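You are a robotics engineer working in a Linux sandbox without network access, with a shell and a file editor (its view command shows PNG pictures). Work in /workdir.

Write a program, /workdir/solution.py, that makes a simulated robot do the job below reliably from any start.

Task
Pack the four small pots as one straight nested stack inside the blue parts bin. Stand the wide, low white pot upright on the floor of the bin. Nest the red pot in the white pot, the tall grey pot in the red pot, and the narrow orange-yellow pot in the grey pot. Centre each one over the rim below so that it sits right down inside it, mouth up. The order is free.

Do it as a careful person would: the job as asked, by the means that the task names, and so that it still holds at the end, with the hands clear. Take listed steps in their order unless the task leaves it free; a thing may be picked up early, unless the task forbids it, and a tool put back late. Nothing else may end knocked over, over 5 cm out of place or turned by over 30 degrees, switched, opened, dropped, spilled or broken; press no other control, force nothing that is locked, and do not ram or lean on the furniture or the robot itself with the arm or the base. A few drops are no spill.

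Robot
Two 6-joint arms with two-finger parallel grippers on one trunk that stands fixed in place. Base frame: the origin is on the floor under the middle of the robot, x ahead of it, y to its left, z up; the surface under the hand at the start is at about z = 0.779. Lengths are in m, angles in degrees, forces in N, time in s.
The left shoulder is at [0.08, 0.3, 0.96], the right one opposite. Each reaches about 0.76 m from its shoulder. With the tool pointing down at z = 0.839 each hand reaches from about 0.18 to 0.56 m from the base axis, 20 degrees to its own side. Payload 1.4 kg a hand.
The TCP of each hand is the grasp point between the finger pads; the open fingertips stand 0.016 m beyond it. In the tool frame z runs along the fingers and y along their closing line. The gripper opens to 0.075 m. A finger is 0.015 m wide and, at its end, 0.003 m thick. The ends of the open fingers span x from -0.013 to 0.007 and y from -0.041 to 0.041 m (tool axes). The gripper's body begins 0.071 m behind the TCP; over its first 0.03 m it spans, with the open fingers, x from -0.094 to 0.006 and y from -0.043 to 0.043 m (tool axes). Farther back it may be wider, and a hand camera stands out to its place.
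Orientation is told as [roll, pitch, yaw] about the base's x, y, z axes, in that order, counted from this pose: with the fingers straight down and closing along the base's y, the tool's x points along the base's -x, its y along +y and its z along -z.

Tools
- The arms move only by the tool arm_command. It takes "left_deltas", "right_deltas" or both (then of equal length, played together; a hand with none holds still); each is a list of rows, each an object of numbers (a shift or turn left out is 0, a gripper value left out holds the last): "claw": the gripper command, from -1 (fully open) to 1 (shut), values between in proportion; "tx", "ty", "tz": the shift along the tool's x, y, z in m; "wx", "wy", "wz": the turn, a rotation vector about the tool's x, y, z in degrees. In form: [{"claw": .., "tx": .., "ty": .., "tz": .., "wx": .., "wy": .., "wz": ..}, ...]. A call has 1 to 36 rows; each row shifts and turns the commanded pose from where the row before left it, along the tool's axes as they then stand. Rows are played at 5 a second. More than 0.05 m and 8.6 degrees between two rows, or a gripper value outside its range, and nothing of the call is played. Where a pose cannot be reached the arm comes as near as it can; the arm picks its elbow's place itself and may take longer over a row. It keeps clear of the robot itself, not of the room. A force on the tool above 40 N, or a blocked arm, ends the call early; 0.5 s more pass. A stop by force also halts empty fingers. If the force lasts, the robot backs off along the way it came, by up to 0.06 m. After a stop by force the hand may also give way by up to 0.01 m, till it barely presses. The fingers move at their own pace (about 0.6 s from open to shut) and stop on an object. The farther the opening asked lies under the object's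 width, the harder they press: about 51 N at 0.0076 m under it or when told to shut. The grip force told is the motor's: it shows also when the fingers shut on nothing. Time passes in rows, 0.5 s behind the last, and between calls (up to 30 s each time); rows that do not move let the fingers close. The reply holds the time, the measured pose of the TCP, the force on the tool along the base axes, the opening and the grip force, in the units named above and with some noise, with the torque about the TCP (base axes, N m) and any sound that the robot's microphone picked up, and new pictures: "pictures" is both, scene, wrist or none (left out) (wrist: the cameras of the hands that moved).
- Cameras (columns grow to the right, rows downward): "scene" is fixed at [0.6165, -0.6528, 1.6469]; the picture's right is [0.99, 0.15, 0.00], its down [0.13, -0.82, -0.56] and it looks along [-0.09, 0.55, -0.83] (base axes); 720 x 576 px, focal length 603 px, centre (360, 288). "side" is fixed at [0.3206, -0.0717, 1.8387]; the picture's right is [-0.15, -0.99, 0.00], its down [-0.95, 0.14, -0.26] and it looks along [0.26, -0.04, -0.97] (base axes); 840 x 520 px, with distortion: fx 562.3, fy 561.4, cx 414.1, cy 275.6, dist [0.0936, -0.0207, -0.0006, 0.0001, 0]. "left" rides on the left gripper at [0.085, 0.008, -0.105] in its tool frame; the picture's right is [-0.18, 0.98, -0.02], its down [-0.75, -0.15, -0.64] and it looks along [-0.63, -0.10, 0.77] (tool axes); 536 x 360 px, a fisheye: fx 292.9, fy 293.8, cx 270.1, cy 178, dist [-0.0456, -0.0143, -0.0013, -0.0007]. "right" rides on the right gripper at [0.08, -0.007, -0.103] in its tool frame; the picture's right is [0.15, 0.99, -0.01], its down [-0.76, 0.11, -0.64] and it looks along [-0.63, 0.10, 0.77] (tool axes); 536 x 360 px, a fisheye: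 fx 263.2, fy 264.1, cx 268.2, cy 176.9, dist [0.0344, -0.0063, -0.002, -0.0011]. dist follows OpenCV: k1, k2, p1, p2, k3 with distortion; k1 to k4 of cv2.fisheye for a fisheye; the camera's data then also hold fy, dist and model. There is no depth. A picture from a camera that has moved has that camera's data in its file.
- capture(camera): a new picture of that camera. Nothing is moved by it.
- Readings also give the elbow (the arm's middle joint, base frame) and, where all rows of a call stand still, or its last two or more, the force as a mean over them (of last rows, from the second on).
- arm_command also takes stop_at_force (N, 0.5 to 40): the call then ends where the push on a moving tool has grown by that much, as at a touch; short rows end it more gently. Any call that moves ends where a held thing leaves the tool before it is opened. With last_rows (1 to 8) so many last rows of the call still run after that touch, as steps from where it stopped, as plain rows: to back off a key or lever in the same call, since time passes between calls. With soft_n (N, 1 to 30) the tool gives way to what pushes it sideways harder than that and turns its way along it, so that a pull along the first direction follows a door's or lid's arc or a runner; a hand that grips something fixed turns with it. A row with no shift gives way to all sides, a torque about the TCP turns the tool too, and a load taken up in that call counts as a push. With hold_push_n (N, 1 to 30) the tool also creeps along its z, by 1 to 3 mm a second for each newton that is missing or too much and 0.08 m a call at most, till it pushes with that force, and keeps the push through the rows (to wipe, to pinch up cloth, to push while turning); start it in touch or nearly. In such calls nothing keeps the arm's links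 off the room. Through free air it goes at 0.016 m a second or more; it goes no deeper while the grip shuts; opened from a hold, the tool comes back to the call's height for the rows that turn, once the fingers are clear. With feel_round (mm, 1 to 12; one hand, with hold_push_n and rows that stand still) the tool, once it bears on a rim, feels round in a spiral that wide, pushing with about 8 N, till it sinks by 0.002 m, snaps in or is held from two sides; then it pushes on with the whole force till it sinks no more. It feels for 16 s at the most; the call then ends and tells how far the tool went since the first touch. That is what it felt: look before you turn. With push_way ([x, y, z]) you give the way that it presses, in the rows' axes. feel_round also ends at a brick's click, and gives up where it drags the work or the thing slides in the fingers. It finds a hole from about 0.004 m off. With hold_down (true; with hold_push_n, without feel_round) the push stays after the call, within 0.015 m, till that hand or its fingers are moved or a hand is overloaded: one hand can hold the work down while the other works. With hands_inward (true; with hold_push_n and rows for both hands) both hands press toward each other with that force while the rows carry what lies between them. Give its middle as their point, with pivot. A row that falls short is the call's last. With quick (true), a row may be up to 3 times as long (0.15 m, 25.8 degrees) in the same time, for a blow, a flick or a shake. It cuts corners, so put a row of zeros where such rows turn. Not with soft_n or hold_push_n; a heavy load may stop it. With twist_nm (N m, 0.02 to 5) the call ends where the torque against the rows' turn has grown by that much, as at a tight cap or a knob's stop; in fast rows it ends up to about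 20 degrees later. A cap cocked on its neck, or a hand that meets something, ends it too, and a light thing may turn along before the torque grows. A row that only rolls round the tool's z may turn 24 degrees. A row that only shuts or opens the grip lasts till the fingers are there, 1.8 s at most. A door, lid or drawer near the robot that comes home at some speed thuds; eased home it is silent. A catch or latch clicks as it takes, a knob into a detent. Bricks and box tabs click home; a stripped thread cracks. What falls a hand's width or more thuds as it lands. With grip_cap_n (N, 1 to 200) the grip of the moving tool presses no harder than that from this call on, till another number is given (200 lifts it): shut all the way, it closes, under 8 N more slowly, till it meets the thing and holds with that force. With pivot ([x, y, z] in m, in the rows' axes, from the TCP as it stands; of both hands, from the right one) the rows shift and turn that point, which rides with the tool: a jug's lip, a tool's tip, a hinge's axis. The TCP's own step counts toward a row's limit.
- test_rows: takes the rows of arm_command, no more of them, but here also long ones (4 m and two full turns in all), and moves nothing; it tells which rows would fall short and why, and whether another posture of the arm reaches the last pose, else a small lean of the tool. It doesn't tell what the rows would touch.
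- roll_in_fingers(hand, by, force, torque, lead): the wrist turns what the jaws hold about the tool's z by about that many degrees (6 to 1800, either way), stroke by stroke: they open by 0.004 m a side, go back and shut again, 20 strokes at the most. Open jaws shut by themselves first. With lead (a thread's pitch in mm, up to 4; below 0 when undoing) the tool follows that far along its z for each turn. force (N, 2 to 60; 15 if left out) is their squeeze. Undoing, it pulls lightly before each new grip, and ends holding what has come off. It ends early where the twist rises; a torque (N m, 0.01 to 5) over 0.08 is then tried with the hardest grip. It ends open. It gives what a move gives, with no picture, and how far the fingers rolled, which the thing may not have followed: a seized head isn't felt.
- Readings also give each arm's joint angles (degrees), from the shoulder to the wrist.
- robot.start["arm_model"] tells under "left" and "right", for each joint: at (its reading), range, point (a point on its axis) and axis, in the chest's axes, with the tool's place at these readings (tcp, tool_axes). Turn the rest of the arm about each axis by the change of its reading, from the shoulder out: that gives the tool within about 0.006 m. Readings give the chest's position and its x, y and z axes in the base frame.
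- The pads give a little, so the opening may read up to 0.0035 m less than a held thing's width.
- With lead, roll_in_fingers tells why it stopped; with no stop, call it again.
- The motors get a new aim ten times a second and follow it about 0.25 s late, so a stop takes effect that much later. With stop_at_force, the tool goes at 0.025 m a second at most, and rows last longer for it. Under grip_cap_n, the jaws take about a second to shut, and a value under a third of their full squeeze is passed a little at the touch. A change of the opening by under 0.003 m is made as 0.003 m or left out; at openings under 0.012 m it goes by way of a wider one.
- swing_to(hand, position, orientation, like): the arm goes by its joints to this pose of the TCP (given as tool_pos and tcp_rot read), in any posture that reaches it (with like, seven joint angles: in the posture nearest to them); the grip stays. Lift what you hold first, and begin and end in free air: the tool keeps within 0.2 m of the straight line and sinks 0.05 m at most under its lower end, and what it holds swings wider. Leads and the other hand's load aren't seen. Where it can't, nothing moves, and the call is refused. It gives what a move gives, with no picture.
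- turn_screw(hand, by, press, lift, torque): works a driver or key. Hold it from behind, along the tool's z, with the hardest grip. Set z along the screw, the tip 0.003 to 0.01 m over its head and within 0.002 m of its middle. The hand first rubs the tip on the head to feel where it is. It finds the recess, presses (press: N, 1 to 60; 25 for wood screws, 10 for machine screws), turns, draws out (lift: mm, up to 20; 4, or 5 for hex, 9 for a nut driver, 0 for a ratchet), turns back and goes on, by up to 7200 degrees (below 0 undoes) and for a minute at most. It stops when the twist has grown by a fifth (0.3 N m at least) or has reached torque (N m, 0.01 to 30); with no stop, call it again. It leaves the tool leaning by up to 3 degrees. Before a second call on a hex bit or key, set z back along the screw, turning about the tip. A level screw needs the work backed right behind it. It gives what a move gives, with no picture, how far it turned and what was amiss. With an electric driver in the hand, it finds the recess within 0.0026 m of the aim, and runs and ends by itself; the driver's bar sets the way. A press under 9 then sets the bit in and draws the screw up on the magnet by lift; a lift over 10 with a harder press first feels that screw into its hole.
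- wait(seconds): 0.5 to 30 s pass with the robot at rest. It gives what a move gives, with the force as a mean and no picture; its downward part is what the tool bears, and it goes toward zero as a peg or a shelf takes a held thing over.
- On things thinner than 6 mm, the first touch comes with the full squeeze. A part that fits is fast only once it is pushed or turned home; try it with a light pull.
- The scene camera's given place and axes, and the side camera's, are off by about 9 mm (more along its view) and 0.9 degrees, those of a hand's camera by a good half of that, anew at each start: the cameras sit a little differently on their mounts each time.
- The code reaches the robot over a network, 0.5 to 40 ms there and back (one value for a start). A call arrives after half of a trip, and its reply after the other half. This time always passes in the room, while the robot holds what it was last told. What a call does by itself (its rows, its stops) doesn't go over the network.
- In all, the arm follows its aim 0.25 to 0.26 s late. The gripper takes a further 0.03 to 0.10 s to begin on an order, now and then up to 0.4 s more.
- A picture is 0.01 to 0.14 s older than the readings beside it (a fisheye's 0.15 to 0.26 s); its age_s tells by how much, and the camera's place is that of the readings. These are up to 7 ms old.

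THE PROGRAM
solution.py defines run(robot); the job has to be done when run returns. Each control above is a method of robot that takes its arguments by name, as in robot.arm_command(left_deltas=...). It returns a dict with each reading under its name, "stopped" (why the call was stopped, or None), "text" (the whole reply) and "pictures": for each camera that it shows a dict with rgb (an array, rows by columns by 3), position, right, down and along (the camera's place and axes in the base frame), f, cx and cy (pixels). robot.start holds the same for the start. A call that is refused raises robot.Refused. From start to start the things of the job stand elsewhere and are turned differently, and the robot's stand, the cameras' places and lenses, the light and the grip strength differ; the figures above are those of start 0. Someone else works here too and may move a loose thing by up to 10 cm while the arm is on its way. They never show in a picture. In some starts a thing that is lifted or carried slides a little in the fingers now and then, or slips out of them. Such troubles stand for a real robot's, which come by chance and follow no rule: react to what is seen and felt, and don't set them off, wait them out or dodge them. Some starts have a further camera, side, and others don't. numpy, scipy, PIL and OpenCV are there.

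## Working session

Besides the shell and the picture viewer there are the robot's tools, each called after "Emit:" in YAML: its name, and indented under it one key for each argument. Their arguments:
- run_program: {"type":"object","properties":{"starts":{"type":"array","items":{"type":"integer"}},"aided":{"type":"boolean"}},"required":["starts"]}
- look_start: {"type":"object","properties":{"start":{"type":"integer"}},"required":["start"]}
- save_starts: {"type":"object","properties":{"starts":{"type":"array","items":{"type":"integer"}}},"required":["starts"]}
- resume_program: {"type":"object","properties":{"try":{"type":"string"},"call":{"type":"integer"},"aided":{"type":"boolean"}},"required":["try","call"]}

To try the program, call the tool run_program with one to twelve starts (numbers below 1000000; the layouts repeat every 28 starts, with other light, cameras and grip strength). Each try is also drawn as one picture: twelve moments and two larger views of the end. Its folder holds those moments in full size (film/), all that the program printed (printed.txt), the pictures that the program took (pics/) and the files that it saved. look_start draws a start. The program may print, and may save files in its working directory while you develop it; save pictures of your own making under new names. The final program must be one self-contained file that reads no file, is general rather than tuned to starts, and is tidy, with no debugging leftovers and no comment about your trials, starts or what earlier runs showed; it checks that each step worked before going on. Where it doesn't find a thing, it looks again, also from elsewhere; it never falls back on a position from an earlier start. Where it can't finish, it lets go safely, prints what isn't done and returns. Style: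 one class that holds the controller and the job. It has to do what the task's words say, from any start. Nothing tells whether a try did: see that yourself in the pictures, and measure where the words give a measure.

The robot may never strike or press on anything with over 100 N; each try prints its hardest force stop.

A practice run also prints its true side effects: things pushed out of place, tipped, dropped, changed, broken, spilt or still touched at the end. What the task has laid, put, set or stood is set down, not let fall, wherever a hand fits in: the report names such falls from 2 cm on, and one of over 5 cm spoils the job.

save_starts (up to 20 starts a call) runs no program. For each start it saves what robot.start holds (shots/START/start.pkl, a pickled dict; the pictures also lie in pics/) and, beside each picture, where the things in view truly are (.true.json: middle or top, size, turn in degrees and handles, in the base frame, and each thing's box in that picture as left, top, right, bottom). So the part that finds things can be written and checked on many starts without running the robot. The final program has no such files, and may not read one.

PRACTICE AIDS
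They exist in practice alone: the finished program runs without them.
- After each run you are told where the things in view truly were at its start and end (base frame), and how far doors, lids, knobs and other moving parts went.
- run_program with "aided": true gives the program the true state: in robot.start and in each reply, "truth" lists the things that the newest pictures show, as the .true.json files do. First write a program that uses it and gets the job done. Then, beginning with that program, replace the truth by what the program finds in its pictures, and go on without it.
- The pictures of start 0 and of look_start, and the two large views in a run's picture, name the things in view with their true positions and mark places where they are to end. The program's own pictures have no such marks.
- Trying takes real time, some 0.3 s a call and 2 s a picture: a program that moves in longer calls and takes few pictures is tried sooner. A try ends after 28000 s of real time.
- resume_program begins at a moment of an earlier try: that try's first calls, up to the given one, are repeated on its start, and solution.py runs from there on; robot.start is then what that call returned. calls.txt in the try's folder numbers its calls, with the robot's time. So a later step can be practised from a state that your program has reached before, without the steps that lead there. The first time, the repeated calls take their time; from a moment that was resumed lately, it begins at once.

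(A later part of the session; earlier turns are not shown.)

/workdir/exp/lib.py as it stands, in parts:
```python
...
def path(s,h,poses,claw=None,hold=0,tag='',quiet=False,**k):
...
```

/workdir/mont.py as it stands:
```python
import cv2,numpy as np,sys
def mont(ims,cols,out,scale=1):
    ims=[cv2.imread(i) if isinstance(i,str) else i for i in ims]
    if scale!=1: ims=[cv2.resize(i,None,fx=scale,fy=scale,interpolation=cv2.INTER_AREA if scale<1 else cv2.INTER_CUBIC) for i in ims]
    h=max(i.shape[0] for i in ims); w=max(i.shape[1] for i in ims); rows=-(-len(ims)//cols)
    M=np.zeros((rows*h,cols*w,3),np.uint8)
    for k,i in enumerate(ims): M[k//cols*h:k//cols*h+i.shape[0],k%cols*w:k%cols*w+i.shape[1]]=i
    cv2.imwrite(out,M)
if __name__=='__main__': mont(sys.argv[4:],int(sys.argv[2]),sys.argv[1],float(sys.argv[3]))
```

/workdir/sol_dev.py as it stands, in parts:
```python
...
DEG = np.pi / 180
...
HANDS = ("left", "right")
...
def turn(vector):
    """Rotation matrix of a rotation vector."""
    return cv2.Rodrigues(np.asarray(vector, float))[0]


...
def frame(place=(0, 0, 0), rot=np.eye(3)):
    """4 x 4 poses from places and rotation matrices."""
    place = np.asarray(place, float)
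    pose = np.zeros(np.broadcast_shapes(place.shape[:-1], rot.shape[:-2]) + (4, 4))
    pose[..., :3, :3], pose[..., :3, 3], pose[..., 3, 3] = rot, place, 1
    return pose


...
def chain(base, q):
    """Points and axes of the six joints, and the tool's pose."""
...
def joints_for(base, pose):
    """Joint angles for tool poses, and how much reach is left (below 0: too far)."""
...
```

```bash
cd /workdir
cat > exp/l2.py <<'E'
import sys,pickle; sys.path[:0]=['exp','.']
from sol_dev import *
np.set_printoptions(precision=2,suppress=True,linewidth=220)
def pose(r,h): return frame(r[h+'_tool_pos'],Rotation.from_euler('xyz',r[h+'_tcp_rot'],degrees=True).as_matrix()*[-1,1,-1])
def data(f):
    L=pickle.load(open(f+'/log.pkl','rb')); C={h:pose(L[0][2],h) for h in HANDS}; B={'left':np.array([.06,.3,.96]),'right':np.array([.06,-.3,.96])}
    Q={h:joints_for(B[h],C[h])[0] for h in HANDS}; out=[]
    for i,(n,k,r) in enumerate(L):
        if n!='arm_command': continue
        h='left' if 'left_deltas' in k else 'right'; prev=C[h]
        for row in k[h+'_deltas']:
            v=np.array([row.get(a,0) for a in('tx','ty','tz','wx','wy','wz')])
            if v.any(): prev=C[h]
            C[h]=C[h]@frame(v[:3],turn(v[3:]*DEG))
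        P=pose(r,h)
        if r['stopped']: C[h]=P; prev=P
        q=joints_for(B[h],P)[0]; c=joints_for(B[h],C[h])[0]; pts,ax,T=chain(B[h],q); tau=np.c_[np.cross(ax,T[:3,3]-pts),ax]@np.r_[r[h+'_wrist_force'],r[h+'_torque']]
        out.append((i,h,q/DEG,(q-Q[h])/DEG,(c-q)/DEG,tau,r['stopped'],(c-joints_for(B[h],prev)[0])/DEG)); Q[h]=q
    return out
if __name__=='__main__':
    for o in data(sys.argv[1])[:int(sys.argv[2])]: print(o[0],o[1][0],o[2].round(),'dq',o[3].round(1),'lag',o[4],'tau',o[5].round(1),'STOP' if o[6] else '')
E
python3 exp/l2.py runs/009_start35 42
```

```text
1 l [ 0. 25. 75. 81.  0.  1.] dq [  0.3  -1.3 -17.4  19.5   0.1   0.3] lag [-0.3  -0.44 -0.86  0.59 -0.09 -0.3 ] tau [-0.4  0.7  0.3 -0.3  0.2 -0.1] 
2 l [ -0. -41. 130.  50.  -0.  -0.] dq [ -0.4 -65.8  54.4 -31.8  -0.8  -0.6] lag [-0.76 -0.53  0.72  0.06 -0.6  -0.72] tau [-0.1 -0.2 -0.8 -0.5  0.1 -0. ] 
4 r [-0. 24. 77. 80. -0. -0.] dq [ -0.1  -2.7 -16.8  20.    0.   -0. ] lag [ 0.1  -0.23 -0.9  -0.02 -0.    0.  ] tau [-0.1  0.3  0.5  0.3  0.   0. ] 
5 r [  0. -40. 131.  49.   0.   0.] dq [  0.9 -64.6  54.6 -31.1   0.9   0.7] lag [-0.17  0.11 -0.18 -0.16 -0.17 -0.14] tau [ 0.1 -0.5 -1.  -0.3 -0.1 -0. ] 
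7 l [ 8. 32. 91. 18.  5.  2.] dq [  8.5  72.2 -38.8 -32.1   5.4   2.5] lag [ 0.55  0.27  0.64 -1.57  0.59  0.44] tau [-0.3  0.7  1.8  1.3  0.1 -0.1] 
9 l [ 9. 32. 87. 19.  5.  1.] dq [ 0.8  0.9 -3.4  1.2 -0.3 -1.1] lag [ 0.2   0.27  0.54 -0.3  -0.16 -0.29] tau [-0.3  1.   3.1  2.2  0.1 -0.1] 
10 l [ 9. 40. 87. 12.  5.  1.] dq [-0.5  7.1 -0.6 -6.8 -0.  -0.4] lag [-0.2   0.49  0.11 -0.31 -0.36 -0.18] tau [ 0.4 -0.5  0.2  0.4 -0.1  0. ] 
12 l [ 8. 40. 86. 14.  4.  2.] dq [-0.1  0.6 -1.   1.8 -0.3  0.5] lag [-0.23  0.52  0.11 -0.21 -0.36  0.32] tau [ 0.1  0.4  1.3  0.9  0.  -0.1] 
14 l [ 8. 40. 85. 13.  4.  2.] dq [-0.1  0.3 -0.5 -0.5 -0.2  0.2] lag [-0.11  0.4   0.31 -0.56 -0.17  0.2 ] tau [ 0.2  0.5  1.   0.7 -0.   0. ] 
15 l [ 8. 42. 89.  8.  4.  2.] dq [ 0.1  1.8  3.6 -4.9  0.2 -0.1] lag [ 0.16  0.68  0.33 -0.17  0.47 -0.07] tau [-0.  -0.5 -0.3 -0.1  0.  -0. ] 
16 l [ 9. 43. 89.  9.  4.  2.] dq [0.  0.2 0.  0.3 0.  0. ] lag [ 0.12  0.47  0.33 -0.47  0.46 -0.1 ] tau [ 0.1  0.2  0.7  0.5 -0.1  0. ] 
17 l [ 9. 40. 86. 13.  5.  2.] dq [ 0.  -2.1 -2.4  4.4  0.2  0. ] lag [ 0.14 -1.02 -0.25  0.38  0.26 -0.1 ] tau [-0.   1.2  0.9  0.3 -0.1  0. ] 
20 l [ 9. 42. 89.  9.  5.  2.] dq [ 0.1  1.4  2.8 -4.1  0.1  0. ] lag [ 0.13  0.54  0.6  -0.76 -0.22 -0.03] tau [-0.3 -1.1 -0.9 -0.4  0.1 -0. ] 
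21 l [ 9. 42. 89.  9.  5.  2.] dq [-0.  -0.   0.2 -0.3 -0.1 -0.1] lag [ 0.14  0.56  0.41 -0.48 -0.15  0.06] tau [-0.2 -1.3 -0.9 -0.3  0.1 -0. ] 
22 l [ 9. 38. 84. 17.  5.  2.] dq [-0.  -3.9 -5.1  8.1  0.   0.1] lag [ 0.19 -1.2   0.09  0.21  0.29  0.26] tau [ 0.4  0.4  0.1 -0.1 -0.2  0. ] 
23 l [ 6. 38. 85.  6.  5.  0.] dq [ -3.   -0.1   0.5 -10.6   0.3  -1.5] lag [ 0.04 -1.34  1.43 -0.82  0.14 -0.19] tau [-0.1 -0.4 -1.2 -0.8 -0.   0. ] 
25 l [ 6. 37. 86.  6.  5.  1.] dq [ 0.7 -0.7  1.4  0.2  0.   0.7] lag [ 0.58 -1.51  1.08 -0.08  0.48  0.35] tau [-0.3  0.1 -0.7 -0.6  0.1 -0.1] 
26 l [ 6. 44. 83.  1.  5.  1.] dq [ 0.   7.4 -3.4 -5.1  0.3 -0.3] lag [ 0.26  0.02  0.69 -1.24  0.26 -0.14] tau [-0.8 -0.   1.5  1.1  0.3 -0.1] 
28 l [ 7. 44. 84. -1.  5.  1.] dq [ 0.3 -0.   1.4 -1.9  0.1  0.6] lag [0.39 0.54 0.57 0.01 0.27 0.21] tau [-0.5 -0.3  0.3  0.2  0.1 -0.1] 
30 l [ 7. 45. 83.  1.  5.  1.] dq [-0.1  0.8 -0.9  1.3 -0.1 -0.1] lag [ 0.31  0.1  -0.03  0.29  0.16 -0.03] tau [-0.3 -0.2  0.5  0.4  0.1 -0. ] 
31 l [ 7. 47. 85. -3.  5.  1.] dq [ 0.1  1.7  2.  -3.9  0.1 -0. ] lag [ 0.24  0.58  0.84 -1.19  0.19 -0.15] tau [-0.4 -0.8 -0.1  0.1  0.1 -0. ] 
32 l [ 7. 47. 86. -4.  6.  1.] dq [ 0.  -0.   0.3 -0.8  0.1  0. ] lag [ 0.21  0.59  0.52 -0.39  0.06 -0.16] tau [-0.5 -1.1 -0.7 -0.2  0.1 -0. ] 
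33 l [ 7. 45. 84.  0.  6.  1.] dq [-0.  -1.8 -1.8  4.5 -0.   0. ] lag [ 0.22 -1.32 -0.32  0.15  0.08 -0.17] tau [-0.5  1.1  0.5  0.1  0.1 -0.1] 
36 l [ 7. 46. 86. -3.  6.  1.] dq [-0.   1.   1.9 -3.8  0.  -0.3] lag [ 0.13  0.59  0.48 -1.26  0.11 -0.14] tau [-0.1 -0.5  0.   0.1  0.  -0. ] 
37 l [ 7. 46. 86. -3.  6.  1.] dq [-0.   0.1 -0.  -0.1 -0.1  0. ] lag [ 0.17  0.52  0.48 -1.19  0.16 -0.18] tau [ 0.1 -1.2 -0.7 -0.2 -0.  -0. ] 
38 l [ 7. 43. 82.  3.  6.  1.] dq [-0.1 -3.3 -3.8  6.6  0.   0.1] lag [-0.17 -1.24 -0.28  0.5  -0.51 -0.18] tau [-0.2  1.6  1.2  0.5  0.  -0. ] 
39 l [ 7. 36. 86.  6.  5.  1.] dq [ 0.1 -6.8  3.8  3.2 -0.1 -0.1] lag [ 0.04 -1.46  1.64  0.08 -0.19  0.09] tau [-0.4 -0.1  0.1  0.   0.1 -0.1] 
41 l [ 7. 36. 86.  8.  6.  2.] dq [ 0.3 -0.   0.2  1.4  0.3  0.6] lag [ 0.06 -1.62  1.66 -0.11 -0.01  0.14] tau [-0.6 -0.2 -1.1 -0.8  0.1 -0.1] 
42 l [ 6. 43. 85.  2.  5.  1.] dq [-0.6  7.  -1.  -6.1 -0.7 -0.6] lag [-0.09  0.17 -0.42 -0.73 -0.21 -0.23] tau [ 0.3  0.4  1.4  1.  -0.   0. ] 
44 l [ 6. 44. 84.  0.  6.  1.] dq [ 0.   0.3 -0.7 -1.5  0.6 -0.2] lag [-0.11  0.62 -0.73  0.04  0.03 -0.19] tau [-0.  -0.1  1.   0.8  0.1 -0. ] 
46 l [ 6. 44. 84.  1.  5.  1.] dq [ 0.   0.4 -0.7  1.3 -0.4  0. ] lag [-0.09  0.54 -0.19  0.18 -0.45  0.14] tau [-0.3 -0.2  0.8  0.6  0.1 -0.1] 
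47 l [ 6. 46. 86. -3.  5.  1.] dq [-0.   2.4  2.4 -4.6  0.   0. ] lag [-0.08  0.64  0.59 -0.78 -0.13  0.31] tau [ 0.1 -0.8 -0.2  0.  -0.  -0. ] 
48 l [ 6. 46. 86. -3.  5.  1.] dq [-0.   0.   0.  -0.  -0.1 -0.1] lag [-0.06  0.62  0.56 -0.74 -0.04  0.39] tau [ 0.4 -0.9 -0.7 -0.3 -0.1  0. ] 
49 l [ 6. 44. 85.  1.  5.  1.] dq [-0.  -2.1 -1.2  4.  -0.   0.3] lag [-0.05 -1.05 -0.81  0.29 -0.02  0.13] tau [-0.1  1.6  0.9  0.3  0.  -0. ] 
52 l [ 6. 44. 85.  1.  5.  1.] dq [0. 0. 0. 0. 0. 0.] lag [0. 0. 0. 0. 0. 0.] tau [ 0.1  1.   0.6  0.2 -0.1 -0. ] STOP
53 l [ 6. 44. 85.  1.  5.  1.] dq [ 0.  -0.   0.   0.2  0.1  0. ] lag [-0.04  0.02 -0.05 -0.17 -0.13 -0.03] tau [ 0.6  0.3  0.3  0.1 -0.1  0. ] 
54 l [ 6. 42. 82.  5.  5.  1.] dq [ 0.1 -2.4 -3.2  4.6 -0.1 -0.2] lag [-0.08 -0.9  -0.07 -0.28  0.2  -0.37] tau [ 0.3  1.4  1.3  0.6 -0.1  0.1] 
55 l [ 6. 33. 97. -9.  6.  0.] dq [ -0.3  -8.5  15.4 -14.5   0.6  -0.6] lag [-0.54 -0.99  1.23 -0.83  0.01 -0.52] tau [ 0.5  0.2 -1.  -0.7 -0.3  0.2] 
57 l [ 6. 33. 99. -9.  5.  0.] dq [-0.4 -0.4  1.5 -0.1 -0.3  0. ] lag [-0.39 -1.01  0.19  0.54 -0.54 -0.45] tau [ 0.5  0.1 -1.  -0.6 -0.2  0.1] 
58 l [  5.  41.  94. -14.   5.  -0.] dq [-0.3  8.2 -4.6 -4.7 -0.5 -0.4] lag [-0.15  0.5   0.02 -0.82 -0.2  -0.29] tau [ 0.1 -0.7 -0.1  0.  -0.   0. ] 
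60 l [  6.  42.  95. -15.   5.   0.] dq [ 0.3  0.5  1.1 -1.6  0.5  0.4] lag [ 0.22  0.66  0.25 -0.15  0.21  0.28] tau [-0.5 -0.8 -0.5 -0.2  0.1 -0.1] 
62 l [  5.  42.  95. -16.   5.   1.] dq [-0.3  0.2 -0.  -0.8 -0.5  0.3] lag [-0.11  0.91 -1.    0.26 -0.42  0.41] tau [ 0.2 -0.3  0.4  0.3  0.  -0. ] 
```

```bash
cd /workdir && python3 - <<'E'
import pickle,numpy as np
L=pickle.load(open('runs/009_start35/log.pkl','rb'))
for i in list(range(0,12))+list(range(47,54)):
    o=[o for o in L[i][2].get('truth',[]) if o['name']=='spare pot']
    print(i,L[i][0],L[i][2].get('clock'),L[i][2].get('left_tool_pos'),L[i][2].get('left_width'),[(x['centre'],x['yaw'],x['tilt']) for x in o],[k for k in L[i][2] if 'sound' in k or 'heard' in k])
ks=set()
for l in L: ks|=set(l[2])
print(ks)
L=pickle.load(open('runs/006_start7/log.pkl','rb'))
for l in L:
    for k in set(l[2])-ks: print(k,l[2][k])
E
python3 mont.py v/m.png 4 0.75 $(ls runs/009_start18/pics/*left.png runs/009_start18/pics/*right.png | grep right | sed -n '2,21p')
```

```text
0 start 0.0 [0.3933, 0.2985, 0.8903] 0.075 [([0.594, 0.337, 0.811], -169.0, 0)] []
1 arm_command 1.9 [0.3929, 0.3002, 0.9752] 0.075 [([0.594, 0.337, 0.811], -169.0, 0)] []
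2 arm_command 3.9 [0.2781, 0.2999, 1.0159] 0.075 [([0.594, 0.337, 0.811], -169.0, 0)] []
3 capture None None None [([0.594, 0.337, 0.811], -169.0, 0)] []
4 arm_command 5.5 [0.2782, 0.2999, 1.0159] 0.075 [([0.594, 0.337, 0.811], -169.0, 0)] []
5 arm_command 7.4 [0.2782, 0.2999, 1.0159] 0.075 [([0.594, 0.337, 0.811], -169.0, 0)] []
6 capture None None None [([0.594, 0.337, 0.811], -169.0, 0)] []
7 arm_command 10.3 [0.5751, 0.3617, 0.8936] 0.0295 [([0.645, 0.316, 0.811], -169.0, 0)] []
8 capture None None None [([0.647, 0.315, 0.811], -169.0, 0)] []
9 arm_command 11.7 [0.5854, 0.3713, 0.9046] 0.0295 [([0.651, 0.314, 0.811], -169.0, 0)] []
10 arm_command 12.8 [0.6037, 0.369, 0.8587] 0.0295 [([0.651, 0.314, 0.811], -169.0, 0)] []
11 capture None None None [([0.651, 0.314, 0.811], -169.0, 0)] []
47 arm_command 58.6 [0.6491, 0.3499, 0.8363] 0.0305 [([0.652, 0.314, 0.811], -168.0, 0)] []
48 arm_command 59.9 [0.6491, 0.3499, 0.8361] 0.0035 [([0.65, 0.314, 0.813], -171.0, 2)] []
49 arm_command 61.2 [0.6466, 0.3496, 0.8536] 0.0 [([0.644, 0.312, 0.812], 178.0, 1)] []
50 capture None None None [([0.644, 0.309, 0.813], 176.0, 3)] []
51 wait 66.8 [0.6466, 0.3496, 0.8536] 0.0 [([0.645, 0.305, 0.811], 170.0, 0)] []
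52 arm_command 67.1 [0.6466, 0.3496, 0.8536] 0.0 [([0.645, 0.305, 0.811], 170.0, 0)] []
53 arm_command 68.2 [0.6458, 0.3496, 0.853] 0.03 [([0.645, 0.305, 0.811], 170.0, 0)] []
{'truth', 'taken', 'right_tool_pos', 'chest position', 'clock', 'left_tcp_rot', "right joints allow a turn about the tool's z of", 'left_mean force', 'left_gripper_force', 'right_joint angles', 'right_elbow', 'left_tool_pos', 'stopped', 'left_wrist_force', 'left_width', 'right_wrist_force', 'right_width', 'left_joint angles', 'stopped in row 1 (left hand)', 'right_gripper_force', 'right_tcp_rot', 'pictures', "left joints allow a turn about the tool's z of", 'left_elbow', 'right_torque', 'right_mean force', 'chest axes', 'left_torque', 'arm_model', 'text'}
stopped in row 3 (left hand) the force on the tool changed by as much as was asked; the commanded pose now lies on the row's line, as far along as the tool got
heard thud
stopped in row 3 (left hand) the force on the tool changed by as much as was asked; the commanded pose now lies on the row's line, as far along as the tool got
stopped in row 4 (left hand) the force on the tool changed by as much as was asked; the commanded pose now lies on the row's line, as far along as the tool got
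stopped in row 15 (left hand) the force on the tool changed by as much as was asked; the commanded pose now lies on the row's line, as far along as the tool got
stopped in row 2 (left hand) the force on the tool changed by as much as was asked; the commanded pose now lies on the row's line, as far along as the tool got
stopped in row 5 (left hand) the held thing left the tool; the commanded pose is now the measured one
```

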